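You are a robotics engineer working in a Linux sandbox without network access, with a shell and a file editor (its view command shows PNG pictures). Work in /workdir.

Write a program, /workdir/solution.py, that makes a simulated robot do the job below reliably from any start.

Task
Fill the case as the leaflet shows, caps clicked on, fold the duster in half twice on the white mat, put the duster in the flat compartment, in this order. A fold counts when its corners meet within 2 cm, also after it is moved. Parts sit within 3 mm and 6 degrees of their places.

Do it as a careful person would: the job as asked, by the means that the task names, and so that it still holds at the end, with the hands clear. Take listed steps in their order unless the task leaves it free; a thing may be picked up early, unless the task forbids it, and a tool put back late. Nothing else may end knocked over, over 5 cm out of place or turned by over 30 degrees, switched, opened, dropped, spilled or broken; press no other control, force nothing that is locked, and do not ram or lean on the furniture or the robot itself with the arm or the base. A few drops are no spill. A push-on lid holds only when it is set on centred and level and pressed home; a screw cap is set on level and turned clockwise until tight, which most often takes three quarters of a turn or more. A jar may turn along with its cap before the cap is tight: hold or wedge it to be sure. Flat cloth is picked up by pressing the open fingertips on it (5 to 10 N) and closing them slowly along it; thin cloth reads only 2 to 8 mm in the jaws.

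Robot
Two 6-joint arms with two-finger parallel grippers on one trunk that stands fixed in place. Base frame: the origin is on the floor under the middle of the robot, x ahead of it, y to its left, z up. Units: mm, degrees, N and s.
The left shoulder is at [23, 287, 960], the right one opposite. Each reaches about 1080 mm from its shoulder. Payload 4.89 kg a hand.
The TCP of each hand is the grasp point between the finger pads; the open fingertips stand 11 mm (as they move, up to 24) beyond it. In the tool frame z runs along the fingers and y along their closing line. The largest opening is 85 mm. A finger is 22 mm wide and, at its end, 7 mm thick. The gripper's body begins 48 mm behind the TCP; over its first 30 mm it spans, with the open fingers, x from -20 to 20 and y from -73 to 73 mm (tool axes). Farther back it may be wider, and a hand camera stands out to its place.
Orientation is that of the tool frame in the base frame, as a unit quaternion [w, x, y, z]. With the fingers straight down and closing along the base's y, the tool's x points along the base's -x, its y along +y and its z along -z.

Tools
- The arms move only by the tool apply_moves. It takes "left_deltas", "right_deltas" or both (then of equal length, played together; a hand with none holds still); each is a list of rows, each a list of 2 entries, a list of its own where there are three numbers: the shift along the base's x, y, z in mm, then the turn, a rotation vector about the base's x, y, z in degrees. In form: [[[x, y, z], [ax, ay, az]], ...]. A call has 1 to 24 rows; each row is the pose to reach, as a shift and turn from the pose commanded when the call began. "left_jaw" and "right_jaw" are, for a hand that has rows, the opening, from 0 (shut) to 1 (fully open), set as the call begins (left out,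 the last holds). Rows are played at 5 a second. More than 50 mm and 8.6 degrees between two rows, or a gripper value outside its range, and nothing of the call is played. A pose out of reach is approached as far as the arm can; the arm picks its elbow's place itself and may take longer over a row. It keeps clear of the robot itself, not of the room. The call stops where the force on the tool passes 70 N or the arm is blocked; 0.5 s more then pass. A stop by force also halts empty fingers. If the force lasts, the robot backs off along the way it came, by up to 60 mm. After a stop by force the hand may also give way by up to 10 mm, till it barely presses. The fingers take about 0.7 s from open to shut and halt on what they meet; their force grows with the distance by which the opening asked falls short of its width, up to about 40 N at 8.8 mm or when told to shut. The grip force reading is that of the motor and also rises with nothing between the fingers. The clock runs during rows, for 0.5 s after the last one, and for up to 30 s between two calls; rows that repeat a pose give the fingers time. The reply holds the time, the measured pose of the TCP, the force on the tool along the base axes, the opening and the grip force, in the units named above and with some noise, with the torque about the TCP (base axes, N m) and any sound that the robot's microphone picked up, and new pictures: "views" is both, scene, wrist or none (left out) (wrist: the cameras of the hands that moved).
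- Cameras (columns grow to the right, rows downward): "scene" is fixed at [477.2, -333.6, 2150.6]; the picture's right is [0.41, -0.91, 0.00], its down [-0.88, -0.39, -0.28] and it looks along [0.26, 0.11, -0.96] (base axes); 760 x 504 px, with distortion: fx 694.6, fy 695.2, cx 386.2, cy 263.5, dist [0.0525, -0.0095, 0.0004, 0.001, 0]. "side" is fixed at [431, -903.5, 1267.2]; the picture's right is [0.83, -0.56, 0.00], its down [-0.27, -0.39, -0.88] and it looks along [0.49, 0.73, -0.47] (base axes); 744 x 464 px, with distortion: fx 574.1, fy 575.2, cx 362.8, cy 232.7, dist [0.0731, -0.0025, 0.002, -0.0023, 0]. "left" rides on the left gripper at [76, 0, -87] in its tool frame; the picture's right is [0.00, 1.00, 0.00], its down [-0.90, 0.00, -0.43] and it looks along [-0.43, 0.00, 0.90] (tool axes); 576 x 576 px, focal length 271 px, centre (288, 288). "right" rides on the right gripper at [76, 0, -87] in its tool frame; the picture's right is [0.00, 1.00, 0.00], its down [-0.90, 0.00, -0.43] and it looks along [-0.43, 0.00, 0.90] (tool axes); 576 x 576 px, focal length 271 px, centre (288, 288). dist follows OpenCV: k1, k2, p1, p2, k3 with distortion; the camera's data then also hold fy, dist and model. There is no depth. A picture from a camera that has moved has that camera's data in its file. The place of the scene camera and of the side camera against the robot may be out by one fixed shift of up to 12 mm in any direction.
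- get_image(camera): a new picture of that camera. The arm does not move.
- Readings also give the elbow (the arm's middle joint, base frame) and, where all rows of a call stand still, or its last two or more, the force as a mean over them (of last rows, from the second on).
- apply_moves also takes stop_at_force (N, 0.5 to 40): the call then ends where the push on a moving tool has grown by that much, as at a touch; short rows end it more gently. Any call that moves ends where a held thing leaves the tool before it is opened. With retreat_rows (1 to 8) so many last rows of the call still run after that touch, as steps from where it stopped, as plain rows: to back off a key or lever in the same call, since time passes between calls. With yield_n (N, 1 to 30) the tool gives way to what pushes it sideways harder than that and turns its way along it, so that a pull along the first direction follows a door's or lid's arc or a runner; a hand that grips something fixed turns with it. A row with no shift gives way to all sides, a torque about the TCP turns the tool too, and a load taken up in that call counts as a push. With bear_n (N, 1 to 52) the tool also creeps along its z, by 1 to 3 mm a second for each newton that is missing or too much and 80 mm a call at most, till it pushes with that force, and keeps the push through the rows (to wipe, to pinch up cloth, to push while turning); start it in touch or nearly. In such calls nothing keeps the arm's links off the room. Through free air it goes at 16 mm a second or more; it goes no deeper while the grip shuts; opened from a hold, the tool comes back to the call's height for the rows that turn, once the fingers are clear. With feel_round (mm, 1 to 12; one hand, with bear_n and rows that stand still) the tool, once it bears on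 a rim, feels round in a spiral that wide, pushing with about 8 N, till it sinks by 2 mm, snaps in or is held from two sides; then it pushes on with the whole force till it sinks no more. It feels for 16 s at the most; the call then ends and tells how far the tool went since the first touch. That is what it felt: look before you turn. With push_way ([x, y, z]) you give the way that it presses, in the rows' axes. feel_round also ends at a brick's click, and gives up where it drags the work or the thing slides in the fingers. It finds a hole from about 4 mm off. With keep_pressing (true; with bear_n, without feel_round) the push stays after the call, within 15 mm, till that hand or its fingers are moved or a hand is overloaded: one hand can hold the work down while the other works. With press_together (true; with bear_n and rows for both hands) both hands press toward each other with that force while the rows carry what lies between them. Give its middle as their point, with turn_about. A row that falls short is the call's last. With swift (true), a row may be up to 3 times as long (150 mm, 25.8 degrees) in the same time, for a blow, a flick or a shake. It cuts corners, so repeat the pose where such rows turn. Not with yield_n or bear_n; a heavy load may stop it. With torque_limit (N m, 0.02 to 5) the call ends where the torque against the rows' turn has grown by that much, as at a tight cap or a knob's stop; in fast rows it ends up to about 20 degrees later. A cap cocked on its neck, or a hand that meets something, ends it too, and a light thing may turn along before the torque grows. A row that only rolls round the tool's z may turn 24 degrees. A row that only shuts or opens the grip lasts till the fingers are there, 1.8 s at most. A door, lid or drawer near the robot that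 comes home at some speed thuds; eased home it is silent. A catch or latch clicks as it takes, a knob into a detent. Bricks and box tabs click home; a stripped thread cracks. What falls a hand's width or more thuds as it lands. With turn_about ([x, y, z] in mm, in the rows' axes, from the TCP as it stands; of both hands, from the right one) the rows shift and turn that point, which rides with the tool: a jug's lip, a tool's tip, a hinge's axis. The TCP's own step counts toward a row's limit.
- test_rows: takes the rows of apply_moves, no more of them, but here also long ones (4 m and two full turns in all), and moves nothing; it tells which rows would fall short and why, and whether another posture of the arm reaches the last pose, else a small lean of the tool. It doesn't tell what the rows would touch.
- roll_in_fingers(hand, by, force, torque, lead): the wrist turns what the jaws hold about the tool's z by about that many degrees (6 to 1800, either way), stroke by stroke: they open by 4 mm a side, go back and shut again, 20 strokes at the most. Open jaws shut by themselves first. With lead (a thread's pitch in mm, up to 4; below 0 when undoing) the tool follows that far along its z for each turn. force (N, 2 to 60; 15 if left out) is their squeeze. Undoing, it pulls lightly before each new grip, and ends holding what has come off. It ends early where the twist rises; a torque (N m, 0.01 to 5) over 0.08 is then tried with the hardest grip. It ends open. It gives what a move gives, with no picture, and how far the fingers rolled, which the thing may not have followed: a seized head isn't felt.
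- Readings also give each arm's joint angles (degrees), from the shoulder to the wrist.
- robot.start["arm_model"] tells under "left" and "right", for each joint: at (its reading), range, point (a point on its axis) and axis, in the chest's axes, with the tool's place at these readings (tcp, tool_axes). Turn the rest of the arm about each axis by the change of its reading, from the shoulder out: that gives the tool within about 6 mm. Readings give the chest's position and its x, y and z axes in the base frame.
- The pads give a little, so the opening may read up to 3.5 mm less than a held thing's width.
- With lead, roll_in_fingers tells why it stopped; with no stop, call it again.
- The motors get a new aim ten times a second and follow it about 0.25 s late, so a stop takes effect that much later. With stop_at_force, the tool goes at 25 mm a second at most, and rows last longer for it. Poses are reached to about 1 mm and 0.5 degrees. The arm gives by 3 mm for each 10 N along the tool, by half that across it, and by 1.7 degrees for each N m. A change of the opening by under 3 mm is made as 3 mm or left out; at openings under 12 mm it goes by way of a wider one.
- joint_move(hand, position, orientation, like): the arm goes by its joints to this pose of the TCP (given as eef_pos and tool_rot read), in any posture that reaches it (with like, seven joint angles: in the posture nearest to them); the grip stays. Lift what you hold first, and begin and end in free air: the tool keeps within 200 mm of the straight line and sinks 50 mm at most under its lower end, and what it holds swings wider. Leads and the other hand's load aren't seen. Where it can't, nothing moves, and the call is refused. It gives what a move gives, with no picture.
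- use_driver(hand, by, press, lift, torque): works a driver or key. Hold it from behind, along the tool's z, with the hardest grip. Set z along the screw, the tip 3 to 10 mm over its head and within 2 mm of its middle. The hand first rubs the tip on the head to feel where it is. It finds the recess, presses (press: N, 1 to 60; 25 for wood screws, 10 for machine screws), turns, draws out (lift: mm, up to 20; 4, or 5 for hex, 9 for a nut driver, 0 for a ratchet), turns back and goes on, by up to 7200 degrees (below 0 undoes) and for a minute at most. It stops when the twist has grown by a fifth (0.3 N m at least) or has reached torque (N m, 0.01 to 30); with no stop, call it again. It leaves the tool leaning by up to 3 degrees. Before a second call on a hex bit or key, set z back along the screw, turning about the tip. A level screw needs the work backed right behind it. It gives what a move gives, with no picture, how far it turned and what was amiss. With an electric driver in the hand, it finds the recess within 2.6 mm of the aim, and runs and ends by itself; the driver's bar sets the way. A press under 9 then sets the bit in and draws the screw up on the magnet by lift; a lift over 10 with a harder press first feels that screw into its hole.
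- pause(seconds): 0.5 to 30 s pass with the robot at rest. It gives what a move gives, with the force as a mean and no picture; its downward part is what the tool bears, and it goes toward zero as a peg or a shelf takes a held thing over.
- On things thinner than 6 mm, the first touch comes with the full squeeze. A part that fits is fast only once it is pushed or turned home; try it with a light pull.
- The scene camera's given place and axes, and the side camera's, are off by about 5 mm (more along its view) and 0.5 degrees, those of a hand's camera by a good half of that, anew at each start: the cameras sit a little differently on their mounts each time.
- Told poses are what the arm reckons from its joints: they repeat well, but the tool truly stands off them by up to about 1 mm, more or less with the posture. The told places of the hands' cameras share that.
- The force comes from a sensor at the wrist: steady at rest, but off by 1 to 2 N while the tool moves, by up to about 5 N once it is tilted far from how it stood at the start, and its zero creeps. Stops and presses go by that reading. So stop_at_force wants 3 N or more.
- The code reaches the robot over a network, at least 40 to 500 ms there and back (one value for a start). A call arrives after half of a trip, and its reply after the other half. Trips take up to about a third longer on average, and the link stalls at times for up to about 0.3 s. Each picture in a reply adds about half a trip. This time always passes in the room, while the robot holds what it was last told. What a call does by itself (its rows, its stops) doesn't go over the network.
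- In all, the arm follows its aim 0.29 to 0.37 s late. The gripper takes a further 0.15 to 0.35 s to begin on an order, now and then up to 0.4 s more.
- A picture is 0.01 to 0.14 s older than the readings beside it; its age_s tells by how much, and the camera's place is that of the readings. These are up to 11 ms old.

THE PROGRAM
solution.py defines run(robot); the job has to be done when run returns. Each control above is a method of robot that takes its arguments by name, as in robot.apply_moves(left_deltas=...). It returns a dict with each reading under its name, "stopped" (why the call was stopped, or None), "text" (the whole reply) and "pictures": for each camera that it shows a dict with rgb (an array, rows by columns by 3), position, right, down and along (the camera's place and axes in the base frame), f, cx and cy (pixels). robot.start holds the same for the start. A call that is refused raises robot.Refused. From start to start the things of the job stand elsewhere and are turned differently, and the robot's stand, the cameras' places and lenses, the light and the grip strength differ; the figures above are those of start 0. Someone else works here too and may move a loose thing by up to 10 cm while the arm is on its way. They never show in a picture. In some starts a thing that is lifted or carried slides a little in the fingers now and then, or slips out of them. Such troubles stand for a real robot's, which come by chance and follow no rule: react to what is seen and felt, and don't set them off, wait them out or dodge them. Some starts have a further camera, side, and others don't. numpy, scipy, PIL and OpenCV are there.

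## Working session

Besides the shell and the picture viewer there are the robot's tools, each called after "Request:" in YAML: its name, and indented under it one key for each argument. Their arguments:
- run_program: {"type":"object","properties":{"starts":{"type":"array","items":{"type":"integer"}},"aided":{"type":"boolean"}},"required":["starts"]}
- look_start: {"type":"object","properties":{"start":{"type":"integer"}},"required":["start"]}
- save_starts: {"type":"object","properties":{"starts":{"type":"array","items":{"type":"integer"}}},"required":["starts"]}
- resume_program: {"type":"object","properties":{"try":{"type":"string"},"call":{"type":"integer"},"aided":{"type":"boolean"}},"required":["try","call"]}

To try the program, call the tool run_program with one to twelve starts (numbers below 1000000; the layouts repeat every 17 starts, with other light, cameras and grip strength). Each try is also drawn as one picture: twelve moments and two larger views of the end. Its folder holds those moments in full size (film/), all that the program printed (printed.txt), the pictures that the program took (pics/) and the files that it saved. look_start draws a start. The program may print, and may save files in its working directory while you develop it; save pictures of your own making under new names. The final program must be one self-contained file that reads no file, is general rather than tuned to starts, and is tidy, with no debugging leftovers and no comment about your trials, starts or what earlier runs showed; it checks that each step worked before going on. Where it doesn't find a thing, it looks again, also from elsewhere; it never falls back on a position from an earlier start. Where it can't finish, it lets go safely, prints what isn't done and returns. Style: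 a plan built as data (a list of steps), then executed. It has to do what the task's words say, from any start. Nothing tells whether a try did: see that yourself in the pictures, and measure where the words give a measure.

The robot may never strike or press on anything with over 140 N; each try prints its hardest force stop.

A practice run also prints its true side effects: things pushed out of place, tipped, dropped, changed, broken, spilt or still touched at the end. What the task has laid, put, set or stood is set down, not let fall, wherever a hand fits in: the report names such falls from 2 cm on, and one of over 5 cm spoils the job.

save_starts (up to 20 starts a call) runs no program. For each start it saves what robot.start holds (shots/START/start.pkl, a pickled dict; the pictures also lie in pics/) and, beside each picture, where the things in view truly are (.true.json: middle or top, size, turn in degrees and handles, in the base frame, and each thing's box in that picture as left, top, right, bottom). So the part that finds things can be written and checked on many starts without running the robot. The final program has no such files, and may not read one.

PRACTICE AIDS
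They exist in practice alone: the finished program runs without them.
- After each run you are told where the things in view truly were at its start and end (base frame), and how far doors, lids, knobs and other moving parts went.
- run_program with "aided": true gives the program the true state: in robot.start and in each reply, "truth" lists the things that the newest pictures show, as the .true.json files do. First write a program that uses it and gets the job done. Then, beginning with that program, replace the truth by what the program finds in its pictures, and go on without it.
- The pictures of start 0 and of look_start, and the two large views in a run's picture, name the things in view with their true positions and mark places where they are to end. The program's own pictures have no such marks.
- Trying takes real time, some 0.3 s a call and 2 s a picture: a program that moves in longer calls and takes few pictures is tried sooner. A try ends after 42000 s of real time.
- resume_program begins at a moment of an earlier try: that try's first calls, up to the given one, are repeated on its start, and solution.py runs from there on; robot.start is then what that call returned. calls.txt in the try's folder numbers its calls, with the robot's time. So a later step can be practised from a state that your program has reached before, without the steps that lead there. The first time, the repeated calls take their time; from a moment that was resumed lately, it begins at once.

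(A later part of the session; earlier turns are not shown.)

View /workdir/tmp/m.png

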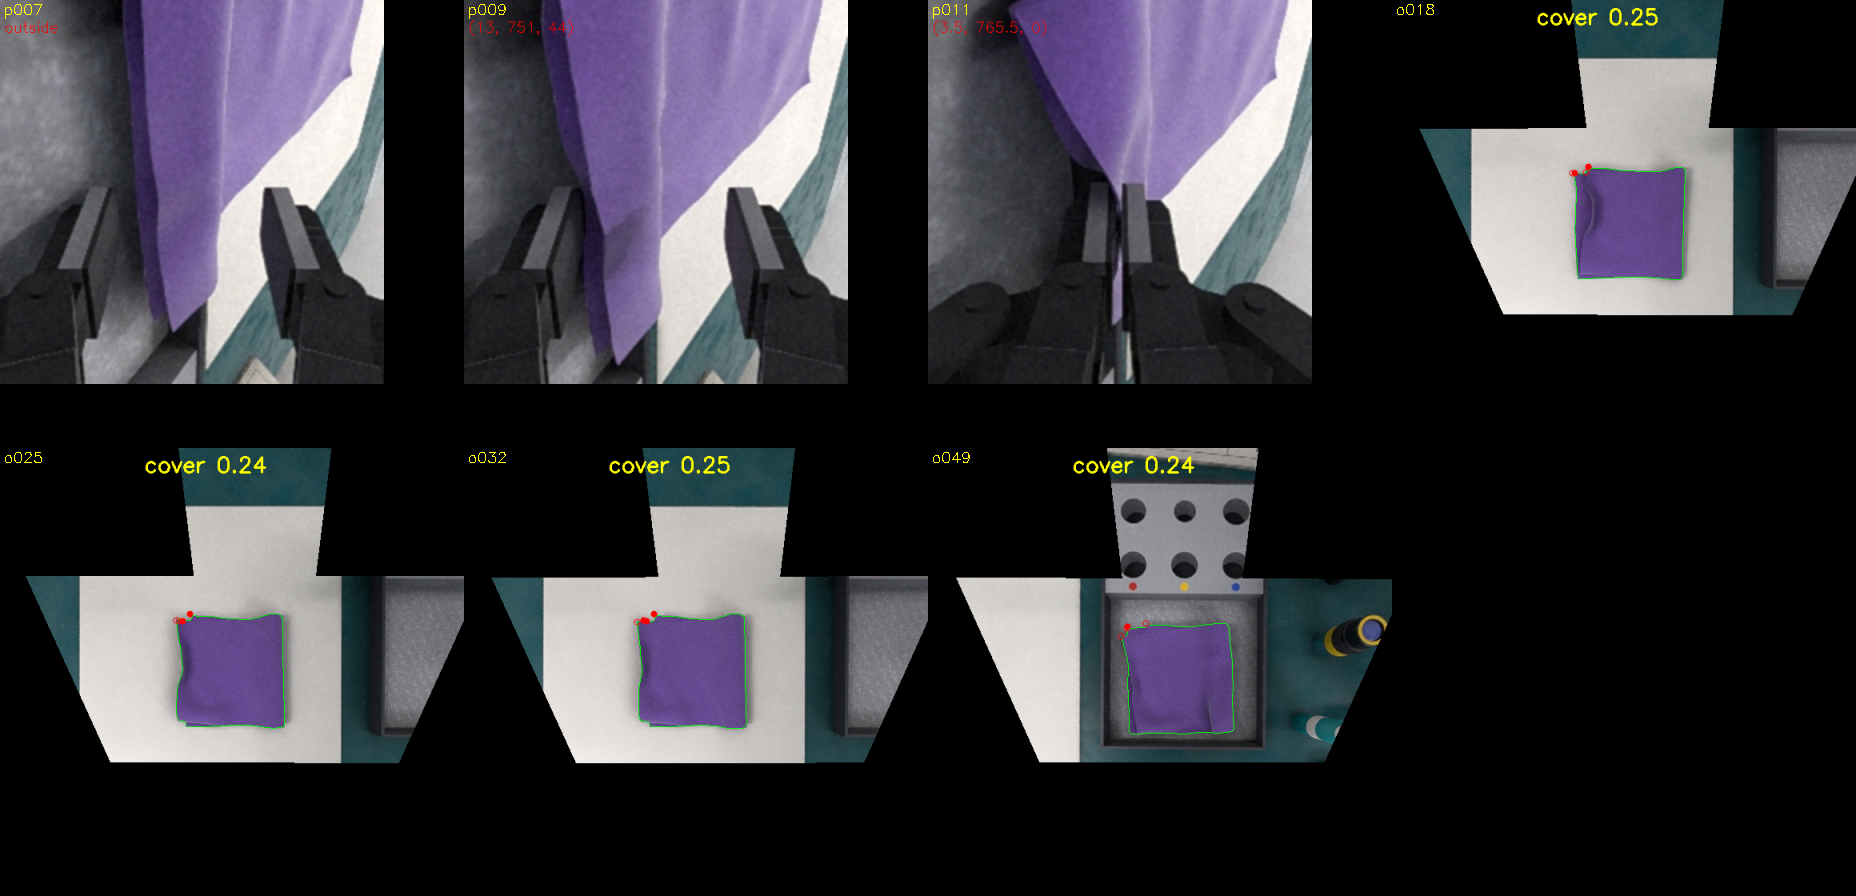

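```bash
cd /workdir && wc -l src/*.py && cat exp/x_end.py && cat exp/variant.txt
```

```text
  134 src/a_base.py
  225 src/b_rig.py
   77 src/c_set.py
  170 src/d_vision.py
  336 src/e_bench.py
  172 src/f_outline.py
  539 src/g_duster.py
   58 src/z_plan.py
 1711 total

def shoot(rig,tag):
    v=rig.view(LEFT); im=v.rgb[:,:,::-1].copy(); im=np.clip(im*(250/np.percentile(im,97)),0,255).astype(np.uint8)
    im=cv2.resize(im[200:440,168:408],(480,480)); cv2.putText(im,tag,(5,40),0,0.6,(0,0,255),1); cv2.imwrite('p%03d.png'%DEV['n'],im)
def take_end(self):
    rig, view = self.rig, self.outline.plan.view
    a, b = self.outline.corners()[:2]
    case, rim = self.follow_case(view), view.on_plane(view.project(at(b + (a - b) * 0.45, FLOOR + 4)), WALL)
    (along, across), slant, low = case.local(rim), tilt(heading(case.yaw + 90), V['slant']), BED + 6.5
    P('NOTE overhang %.1f'%(LEDGE-across),V)
    def pose(before, z, gap=V['gap']):
        rotation = slant * tool(case.yaw, lean)
        edge = at(case.place((along, LEDGE - before)), z) + slant.apply(UP) * 11 * np.sin(np.radians(lean))
        return edge + rotation.apply(vec(0, gap / 2, -fingertips(gap))), rotation
    outside = LEDGE - across + 10
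    for lean in range(0, 40, 2):
        if rig.arms[LEFT].slack(*pose(outside, low + 30)) > 12: break
    rig.travel({LEFT: pose(outside, low + 30)}, LEVEL - 30, jaw=V['gap'])
    rig.move({LEFT: [pose(outside, low + 8), pose(outside, low)]}, step=12, dwell=1); shoot(rig,'outside')
    for st in V['st']:
        rig.go(LEFT, *pose(*st), jaw=st[2], step=V.get('step',46) if st[2] else 46, dwell=1 if st[2] else 3); shoot(rig,str(st))
    self.holding.add(LEFT)
    P('  >> take_end lean %d L%.1f/%.0f'%(lean,rig.gap(LEFT),rig.reading['left_gripper_force']))
    if rig.gap(LEFT)<1.8 or V.get('stop'): raise Trouble('stop')
    return lean
Duster.take_end=take_end
def run(robot):
    global V
    rig,b,d=cloth_setup(robot); DEV['cloth']=2
    V=eval(open('/workdir/exp/variant.txt').read())
    rig.mounts[LEFT]=np.array([1.42,-0.68,1.3,-0.01,-0.11,-0.06] if d.mat[0]>700 else [1.78,-3.13,0.62,0,0.37,0.11])
    try:
        d.check_halves()
        if V.get('short'):
            tk=Duster.take_end
            def t2(s):
                r=tk(s); c=s.outline.corners; way=heading(s.bench.case.yaw+90); s.outline.corners=lambda: c()-way*V['short']; return r
            Duster.take_end=t2
        d.quarter()
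        if V.get('stow'): d.stow()
    except Trouble as e: print(e)
dict(slant=55,gap=44,st=[(13,751,44),(3.5,765.5,0)],step=7,short=28,stow=1)
```

```bash
cd /workdir && cat src/g_duster.py | head -420
```

```text
# ---------------------------------------------------------------- handling the duster

FLOOR = TABLE + 2  # top of the mat
SIDES = {LEFT: 1, RIGHT: -1}
OTHER = {LEFT: RIGHT, RIGHT: LEFT}
PLY = 0.65  # thickness of one layer under a fingertip
BOTH_PLIES = 1.8  # least opening that the jaws read with two layers in them
LINE = 80.0  # bearing from the right hand to the left when they lay the duster out
LEDGE = CASE[1] / 2 - 5  # inner face of the case's wall that is next to the mat, in the case's axes
READY = {hand: (vec(640, 400 * side, 1100), tool(-20 * side, 10))  # far enough out to turn level beside the body
         for hand, side in SIDES.items()}
SLANT = 45.0  # of the hand that reaches under the duster's end
OVERHANG = 19.0  # of that end over the wall


def tilt(way, angle):
    """The turn that swings the fingertips of an upright hand towards a direction."""
    return Rotation.from_rotvec(at(heading(bearing(way) - 90), 0) * angle, degrees=True)


@dataclass
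class Grip:
    """How a hand stands on the cloth."""
    spot: np.ndarray  # between the open fingers
    inward: np.ndarray  # along the closing line, towards the bulk of the cloth
    upright: Rotation
    cost: float = 0.0
    rise: float = 0.0  # by how much the inner finger stands above the outer one

    def stance(self, gap, height=0.0, ahead=0.0):
        """The tool pose that has the fingertips at a height above the mat and `ahead` inwards of the spot."""
        rotation = tilt(self.inward, np.degrees(np.arctan(self.rise / (max(gap, 14) + 7)))) * self.upright
        width = rotation.apply(vec(1, 0, 0))
        lowest = width * (-11 * np.clip(width[2] / 0.15, -1, 1))
        tips = at(self.spot + self.inward * ahead, FLOOR + height) - lowest
        return tips - rotation.apply(UP) * fingertips(gap), rotation


class Duster:
    """Spreads, folds and moves the duster. Creases stay in it, so its corners are never pinched."""

    def __init__(self, rig, bench):
        self.rig, self.bench = rig, bench
        self.mat = None
        self.outline = None  # as last seen with the hands clear
        self.holding = set()
        self.pitches = {}  # at which each hand took the corner that it holds
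        self.rounds = 0  # how often the duster has been hung up and laid out
        self.blanks = 0  # how often in a row the hand has come up empty from it

    # ---- looking

    def sight_mat(self, middle, distance, yaw):
        self.rig.travel({LEFT: self.rig.viewpoint(LEFT, at(middle, FLOOR), distance, yaw)}, LEVEL + 30, dwell=1)
        view = self.rig.view(LEFT)
        return view, mat_edges(view, middle)

    def locate_mat(self):
        """Find the mat, and by its edges how the left hand's camera sits."""
        rig = self.rig
        rig.travel({RIGHT: PARKED[RIGHT]}, LEVEL + 30)
        beside = self.bench.case.middle + (0, 300)
        guesses = [find_mat(rig.view("scene"), *WORKSPACE, 6), beside, beside + (0, 150), beside - (120, 0)]
        for guess in (guess for guess in guesses if guess is not None):
            middle = find_mat(self.sight_mat(guess, 480, 0)[0], guess, 380, 3)
            if middle is None:
                continue
            sightings = [self.sight_mat(middle, *pose) for pose in ((400, -65), (330, 65), (390, 0))]
            if all(len(edges) > 15 for _, edges in sightings):
                mount, pose, misfit = fit_mount(sightings, mat_errors, [*middle, 0])
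                if misfit < 2.5:
                    rig.mounts[LEFT], self.mat = mount, pose[:2]
                    return
        raise Trouble("the mat was not found")

    def view(self, target, distance):
        """A picture from above a place, with both hands empty and out of the way."""
        goals = {LEFT: self.rig.viewpoint(LEFT, at(target, FLOOR), distance, 0), RIGHT: PARKED[RIGHT]}
        self.rig.travel(goals, LEVEL, jaw=JAW_MAX, dwell=1)
        return self.rig.view(LEFT)

    def look(self, target, distance, height=1):
        """Take the duster's outline from above a place, for edges that lie `height` above the mat."""
        self.outline = Outline(Plan(self.view(target, distance), target, 340, FLOOR + height))
        return self.outline

    def find(self):
        """Take the duster's outline wherever it lies."""
        mat, compartment = self.mat, self.bench.case.place(COMPARTMENT)
        for place in (mat + (-15, 0), compartment, mat + (0, 220), mat + (150, 0)):
            with contextlib.suppress(Trouble):
                return self.outline if self.look(place, 400).whole else self.look(self.outline.middle, 460)
        raise Trouble("the duster was not found")

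    def follow_case(self, view=None):
        """Measure the case anew, in a picture at hand if that shows its dots."""
        middle = self.bench.case.place(DOTS["yellow"])
        dots = view and find_dots(view, middle, 60)
        for distance in (270, 420):
            if len(dots or ()) < 3:
                view = self.view(middle - (40, 0), distance)
                dots = find_dots(view, middle, 200)
        if not dots:
            raise Trouble("the case is no longer in sight")
        self.bench.case = case_from(view, dots)
        return self.bench.case

    # ---- holding

    def tips(self, hand):
        return self.rig.position(hand) + self.rig.rotation(hand).apply(UP) * TIP

    def yaw(self, hand):
        return bearing(self.rig.rotation(hand).apply(vec(0, 1, 0))) - 90

    def holds(self, hands):
        return all(self.rig.gap(hand) > 0.45 for hand in hands)

    def plan_grip(self, hand, spot, inward, yaw, swings=(0,)):
        """The easiest way to close a hand along `inward` at a spot, turned to the side of `yaw`; or None."""
        arm, options = self.rig.arms[hand], []
        side = 90 * np.sign(wrap(yaw - bearing(inward)))
        for swing, lean in itertools.product(swings, range(-36, 37, 4)):
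            grip = Grip(spot, heading(bearing(inward) + swing), tool(bearing(inward) + swing + side, lean))
            pose = grip.stance(50)
            if arm.slack(*pose) > 12 and abs(arm.twist(*pose)) < 166:
                room = self.bench.clearance(*pose, 56, self.mat + (190, 0))
                grip.cost = abs(swing) + abs(lean) + 10 * max(10 - room, 0)
                options += [grip] * (room > 2)
        return min(options, key=lambda grip: grip.cost, default=None)

    def bear(self, grips, gap, ahead=0.0, force=10, **options):
        """Set the jaws and slide the hands, while they press on the cloth; returns why they stopped early."""
        paths = {}
        for hand, grip in grips.items():
            position, rotation = grip.stance(gap, ahead=ahead)
            shortening = max(fingertips(self.rig.gap(hand)) - fingertips(gap), 0)
            paths[hand] = [(at(position, self.rig.position(hand)[2] - shortening), rotation)]
        return self.rig.move(paths, jaw=gap, bear_n=force, push_way=DOWN, **options)

    def load(self, hand, inward):
        """The moment about the fingertips that tips the hand along a direction, and the force that it bears."""
        force = self.rig.force(hand)
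        moment = 1000 * np.array(self.rig.reading[hand + "_torque"]) - np.cross(
            self.tips(hand) - self.rig.position(hand), force)
        return vec(moment @ at(heading(bearing(inward) + 90), 0), force[2])

    def set_down(self, grips, opening):
        """Press the open fingertips on the cloth, and tip each hand until both its fingers bear alike."""
        if self.rig.travel({hand: grip.stance(opening, 40) for hand, grip in grips.items()}, LEVEL - 30, jaw=opening):
            return False
        self.rig.move({hand: [grip.stance(opening, grip.rise + 5)] for hand, grip in grips.items()}, step=22, dwell=2)
        idle = {hand: self.load(hand, grip.inward) for hand, grip in grips.items()}
        for _ in range(5):
            self.bear(grips, opening, dwell=2)
            loads = {hand: self.load(hand, grip.inward) - idle[hand] for hand, grip in grips.items()}
            outer = {hand: np.clip(moment / max(force, 1) / (opening / 2 + 3.5), -1, 1)
                     for hand, (moment, force) in loads.items()}
            for hand, grip in grips.items():
                grip.rise -= 0.6 * outer[hand]
            if max(map(abs, outer.values())) < 0.6:
                break
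        self.holding.update(grips)
        return True

    def pinch(self, grips, opening, inwards=0.0):
        """Pinch up a pleat of the top layer with each hand; returns whether all hold one.

        With `inwards` at 1 only the outer finger travels, at 0 both do.
        """
        if not self.set_down(grips, opening):
            return False
        for share, force, dwell in ((0.75, 10, 1), (0.5, 10, 1), (0.27, 10, 1), (0.11, 8, 2), (0, 6, 3)):
            self.bear(grips, share * opening, inwards * (1 - share) * opening / 2, force, dwell=dwell)
        return self.holds(grips)

    def carry(self, paths, held=None, **options):
        """Move the fingertips along paths of (point, rotation); returns whether the cloth stayed in."""
        poses = {hand: [] for hand in paths}
        for hand, path in paths.items():
            for point, rotation in path:
                rotation = self.rig.arms[hand].eased(point - rotation.apply(UP) * TIP, rotation, 30)
                poses[hand].append((point - rotation.apply(UP) * TIP, rotation))
        self.rig.move(poses, **options)
        return self.holds(held or paths)

    def let_go(self, hands=HANDS, opening=24):
        hands = [hand for hand in hands if hand in self.holding]
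        if hands:
            self.rig.stay(hands, jaw=opening, dwell=2)
            self.rig.shift(hands, UP * 60, step=30)
            self.holding.difference_update(hands)

    def point_down(self, hands):
        goals = {hand: READY[hand] for hand in hands if self.rig.rotation(hand).apply(UP)[2] > -0.5}
        if goals:
            self.rig.travel(goals, LEVEL)

    def put_down(self):
        """Let go, after laying out on the mat whatever still hangs from a hand."""
        for hand in sorted(self.holding, key=lambda hand: (self.holds([hand]), -self.tips(hand)[2])):
            if self.holding == {hand} and self.holds([hand]) and self.tips(hand)[2] > FLOOR + 60:
                radial, other = self.rig.arms[hand].radial(self.mat), OTHER[hand]
                self.point_down([other])
                self.rig.travel({other: PARKED[other]}, LEVEL + 100)
                self.carry({hand: [(at(self.mat - heading(radial) * 30 + heading(radial + 90) * aside, FLOOR + height),
                                    tool(radial)) for aside, height in ((-110, 400), (-110, 320), (130, 30))]})
            self.let_go([hand], 50)
        self.point_down(HANDS)

    # ---- spreading

    def hanger(self):
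        """Where both hands can hold the duster up, as nearly above the mat as they reach."""
        place, base = np.clip(self.mat - (70, 0), (640, 130), (760, 165)), self.rig.arms[RIGHT].base[:2]
        while norm(place - base) > 875:
            place = place + heading(-125) * 5
        return at(place, FLOOR + min(780 + 885 - norm(place - base), 820))

    def ahead(self):
        return np.mean([arm.radial(self.hanger()) for arm in self.rig.arms.values()])

    def aloft(self, hand, yaw, pitch):
        """A hand that points at the hanger, by `yaw` from its own side and by `pitch` from below."""
        return tool(self.ahead() - SIDES[hand] * yaw, 90 + pitch)

    def wheeled(self, hand, phase):
        """How a hand stands once it has gone up its side of the wheel by `phase`.

        A corner is never turned quite downwards: the duster then droops like a tent, and does not twist.
        """
        if hand not in self.pitches:
            return self.aloft(hand, 22, np.interp(phase, (0, 180), (36, -10)))
        roll = Rotation.from_rotvec(at(heading(self.ahead()), 0) * SIDES[hand] * min(phase, 130), degrees=True)
        return roll * self.aloft(hand, np.interp(phase, (0, 90), (15, 0)), self.pitches[hand])

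    def pluck(self, outline):
        """Take the duster well inside its outline with the left hand, and hang it up.

        Where there is a choice it is taken near the robot, so that it is next hung by its other diagonal.
        """
        rig, arm, depth = self.rig, self.rig.arms[LEFT], 60 + 15 * self.blanks
        places = sorted(outline.middle + np.mgrid[-120:121:6, -120:121:6].reshape(2, -1).T,
                        key=lambda spot: -min(outline.depth(spot), depth - (spot - outline.middle) @ (0.02, 0.01)))
        across = heading(bearing(fit_line(outline.points)[1]) + 90 + 60 * self.blanks)
        grips = (self.plan_grip(LEFT, spot, across, arm.radial(spot), (0, 30, -30, 90)) for spot in places[:200:5])
        grip = next(filter(None, grips), None)
        if grip is None:
            raise Trouble("the duster lies where no hand fits in")
        self.holding.add(LEFT)
        self.pitches.clear()
        for height in (25, 16, 7) * (outline.cover < 0.3):
            rig.travel({LEFT: grip.stance(0, 80)}, LEVEL - 30, jaw=56)
            rig.go(LEFT, *grip.stance(0, height), step=20, dwell=1)
            rig.stay([LEFT], jaw=0, dwell=2)
            if rig.gap(LEFT) > 1.1:
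                break
        else:
            self.pinch({LEFT: grip}, 56)
        lifted = self.holds([LEFT]) and self.carry({LEFT: [(at(grip.spot, FLOOR + 330), grip.upright)]})
        self.blanks = 0 if lifted else self.blanks + 1
        top = self.hanger() - UP * 60, self.wheeled(LEFT, 180)
        return lifted and self.carry({LEFT: [top], RIGHT: [READY[RIGHT]]}, held=[LEFT])

    def inspect(self, hand):
        """Look from three sides at what hangs from the other hand, once it has come to rest; None if nothing does."""
        rig, top = self.rig, self.tips(OTHER[hand])
        for below in (min(310, top[2] - FLOOR - 450), 190):
            views = []
            for sight in (64, 27, -10):
                rotation = self.aloft(hand, 18 + sight / 3, 0)
                eye = top - at(heading(self.ahead() - SIDES[hand] * sight) * 260, below)
                rig.go(hand, eye - rotation.apply(CAMERA), rotation, jaw=JAW_MAX, dwell=1)
                if not views:
                    rig.call("pause", seconds=5)
                views.append(rig.view(hand))
            dangle = Dangle(views, top)
            if dangle.end is not None:
                return dangle
        return None

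    def catch(self, hand, dangle, tented, depth):
        """Take the hanging duster's lowest corner by its faces, from below; a tent's corner is not turned over."""
        rig, arm = self.rig, self.rig.arms[hand]
        nominal = bearing(dangle.offset) - 90 * SIDES[hand]
        wanted = SIDES[hand] * (self.ahead() - nominal - wrap(dangle.bearing - nominal, 180))
        period, hold = 360 if tented else 180, dangle.inside(depth)

        def cost(angles):
            rotation = self.aloft(hand, *angles)
            poses = [(hold - at(rotation.apply(UP) * back, 15), rotation) for back in (12, 150)]
            strain = sum(max(20 - arm.slack(*pose), 0) + max(arm.skew(*pose) - 55, 0) + max(arm.bend(*pose) - 268, 0)
                         for pose in poses)
            return abs(wrap(angles[0] - wanted, period)) - 1.5 * angles[1] + 5 * strain

        yaw, self.pitches[hand] = min(itertools.product(range(-20, 71, 5), range(16, 37, 4)), key=cost)
        rotation = self.aloft(hand, yaw, self.pitches[hand])
        along = rotation.apply(UP)
        position = hold - along * 12
        rig.move({hand: [(position - at(unit(along[:2]) * back, below), rotation)
                         for back, below in ((125, 20), (65, 25))]}, jaw=70)
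        rig.go(hand, position, rotation, step=24, dwell=1)
        for opening, dwell in ((25, 1), (0, 3)):
            rig.stay([hand], jaw=opening, dwell=dwell)
        self.holding.add(hand)
        return self.holds([hand])

    def wheel(self, lower, last, span):
        """Turn the hands round each other, with the duster between them; at 90 degrees they are level."""
        paths = {hand: [] for hand in HANDS}
        for hand, angle in itertools.product(HANDS, range(30, last + 1, 15)):
            phase = angle if hand == lower else 180 - angle
            down, aside = heading(phase) * span / 2
            paths[hand].append((self.hanger() + at(heading(self.ahead() + 90 * SIDES[hand]) * aside, -down - span / 2),
                                self.wheeled(hand, phase)))
        return self.carry(paths)

    def hang_by_diagonal(self):
        """Pass the duster from hand to hand by its lowest end, until it droops evenly from two opposite corners."""
        hand, misses, diagonals, others = RIGHT, 0, 0, 0
        while misses < 3 and others < 5:
            dangle = self.inspect(hand)
            if not (dangle and self.holds([OTHER[hand]])):
                break
            droop = dangle.offset[:2] @ heading(self.ahead() + 90 * SIDES[hand])
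            tented = OTHER[hand] in self.pitches and (droop > 20 or diagonals > 2)
            misses = 0 if self.catch(hand, dangle, tented, BITE + 20 * misses) else misses + 1
            if not misses:
                span = norm(self.tips(LEFT) - self.tips(RIGHT))
                diagonal = span > 1.11 * SIDE and self.rig.gap(hand) < 3.5
                if tented and diagonal:
                    return self.wheel(hand, 90, span)
                if not self.wheel(hand, 165, span - 14):
                    break
                hand, diagonals, others = OTHER[hand], diagonals + diagonal, others + (not diagonal)
            self.rig.stay([hand], jaw=60, dwell=2)
            self.rig.shift([hand], at(self.rig.rotation(hand).apply(UP) * -130, -10))
            self.holding.discard(hand)
        return False

    def lay_triangle(self):
        """Lay the duster down from its diagonal, with both free corners towards the robot."""
        span, room = norm(self.tips(LEFT) - self.tips(RIGHT)), ramp(self.mat[0], 480, 760)

        def follow(stations, **options):
            return self.carry({hand: [(at(self.mat + (ahead, 32 + side * span / 2), FLOOR + height),
                                       turn("y", -pitch * room) * tool(-90 * side, lean))
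                                      for ahead, height, pitch, lean in stations]
                               for hand, side in SIDES.items()}, **options)

        back = max(-200, 280 - self.mat[0])
        return (follow([(back, 330, 45, 24), (back, 205, 30, 24)], dwell=3)
                and follow([(back + 20, 175, 25, 24), (-20, 26, 0, 10), (0, 18, 0, 10)], step=30))

    def stroke(self, start, end, height=0, gap=20):
        """Draw the top layer, which lies `height` above the mat, along with the left hand's fingertips."""
        rig, arm = self.rig, self.rig.arms[LEFT]
        for lean in sorted(range(-36, 37, 4), key=abs):
            first, last = (Grip(spot, heading(arm.radial(start) + 90), tool(arm.radial(start), lean))
                           for spot in (start, end))
            if min(arm.slack(*first.stance(gap)), arm.slack(*last.stance(gap))) > 12:
                break
        rig.travel({LEFT: first.stance(gap, height + 30)}, LEVEL - 30, jaw=gap)
        rig.go(LEFT, *first.stance(gap, height + 4), step=20, dwell=2)
        force = 3 + float(np.clip(rig.force(LEFT)[2], 0, 2))
        self.bear({LEFT: first}, gap, force=force, dwell=3)
        for _ in range(3):
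            if not self.bear({LEFT: last}, gap, force=force, step=12, dwell=1):
                break
        rig.shift([LEFT], UP * 70, step=25)

    def unroll(self):
        """Push the flap that lies on top outwards, so that its fold rolls away, until it falls open."""
        self.let_go(opening=30)
        least = 0.42
        for margin in (32, 35, 40, None):
            outline = self.look(self.mat + (-5, 30), 430)
            corner, fold = outline.ear()
            depth, way = norm(corner - fold), unit(corner - fold)
            if not margin or depth < EAR or outline.cover < least or not outline.whole:
                break
            inside, short = (depth - 85, 40) if depth > 150 else (depth - margin, 28)
            self.stroke(fold - way * inside, fold + way * (inside - 2 * short))
            least = max(outline.cover + 0.02, 0.66)

    def lies_flat(self):
        return self.outline.flat(11 + self.rounds) and norm(self.outline.middle - self.mat - (10, 30)) < 70

    def spread(self):
        """Work the duster flat on the mat."""
        self.put_down()
        self.find()
        if self.lies_flat():
            return
        self.rounds += 1
        if not (self.pluck(self.outline) and self.hang_by_diagonal() and self.lay_triangle()):
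            raise Trouble("it could not be hung up by two corners")
        self.unroll()
        if not self.lies_flat():
            raise Trouble("it does not lie flat")

    # ---- folding

    def lay_halves(self, end, line, span, raised):
        """Lay the halves that hang from both hands down towards the robot, the right hand staying `raised`."""
        def follow(stations, **options):
            return self.carry({hand: [(at(end + heading(line - 90) * ahead + heading(line) * (side * span / 2 + left),
                                          FLOOR + height + raised * (side < 0)), tool(line + 90 + 90 * side))
                                      for ahead, left, height in stations] for hand, side in SIDES.items()}, **options)

        lift = {hand: [(at(self.tips(hand), FLOOR + 165), tool(self.yaw(hand)))] for hand in HANDS}
        slew = 0.27 * raised  # the halves hang square to the line between the hands
        return (self.carry(lift, step=30) and follow([(143, slew, 165)], step=30)
                and follow([(150, slew, 134)], step=20, dwell=3)
                and follow([(116, slew, 108), (24, 0, 12), (0, 0, 6)], step=22))

    def halve(self):
        """Lift the duster by its middle line, so that the halves hang together, and lay them on the mat.
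```

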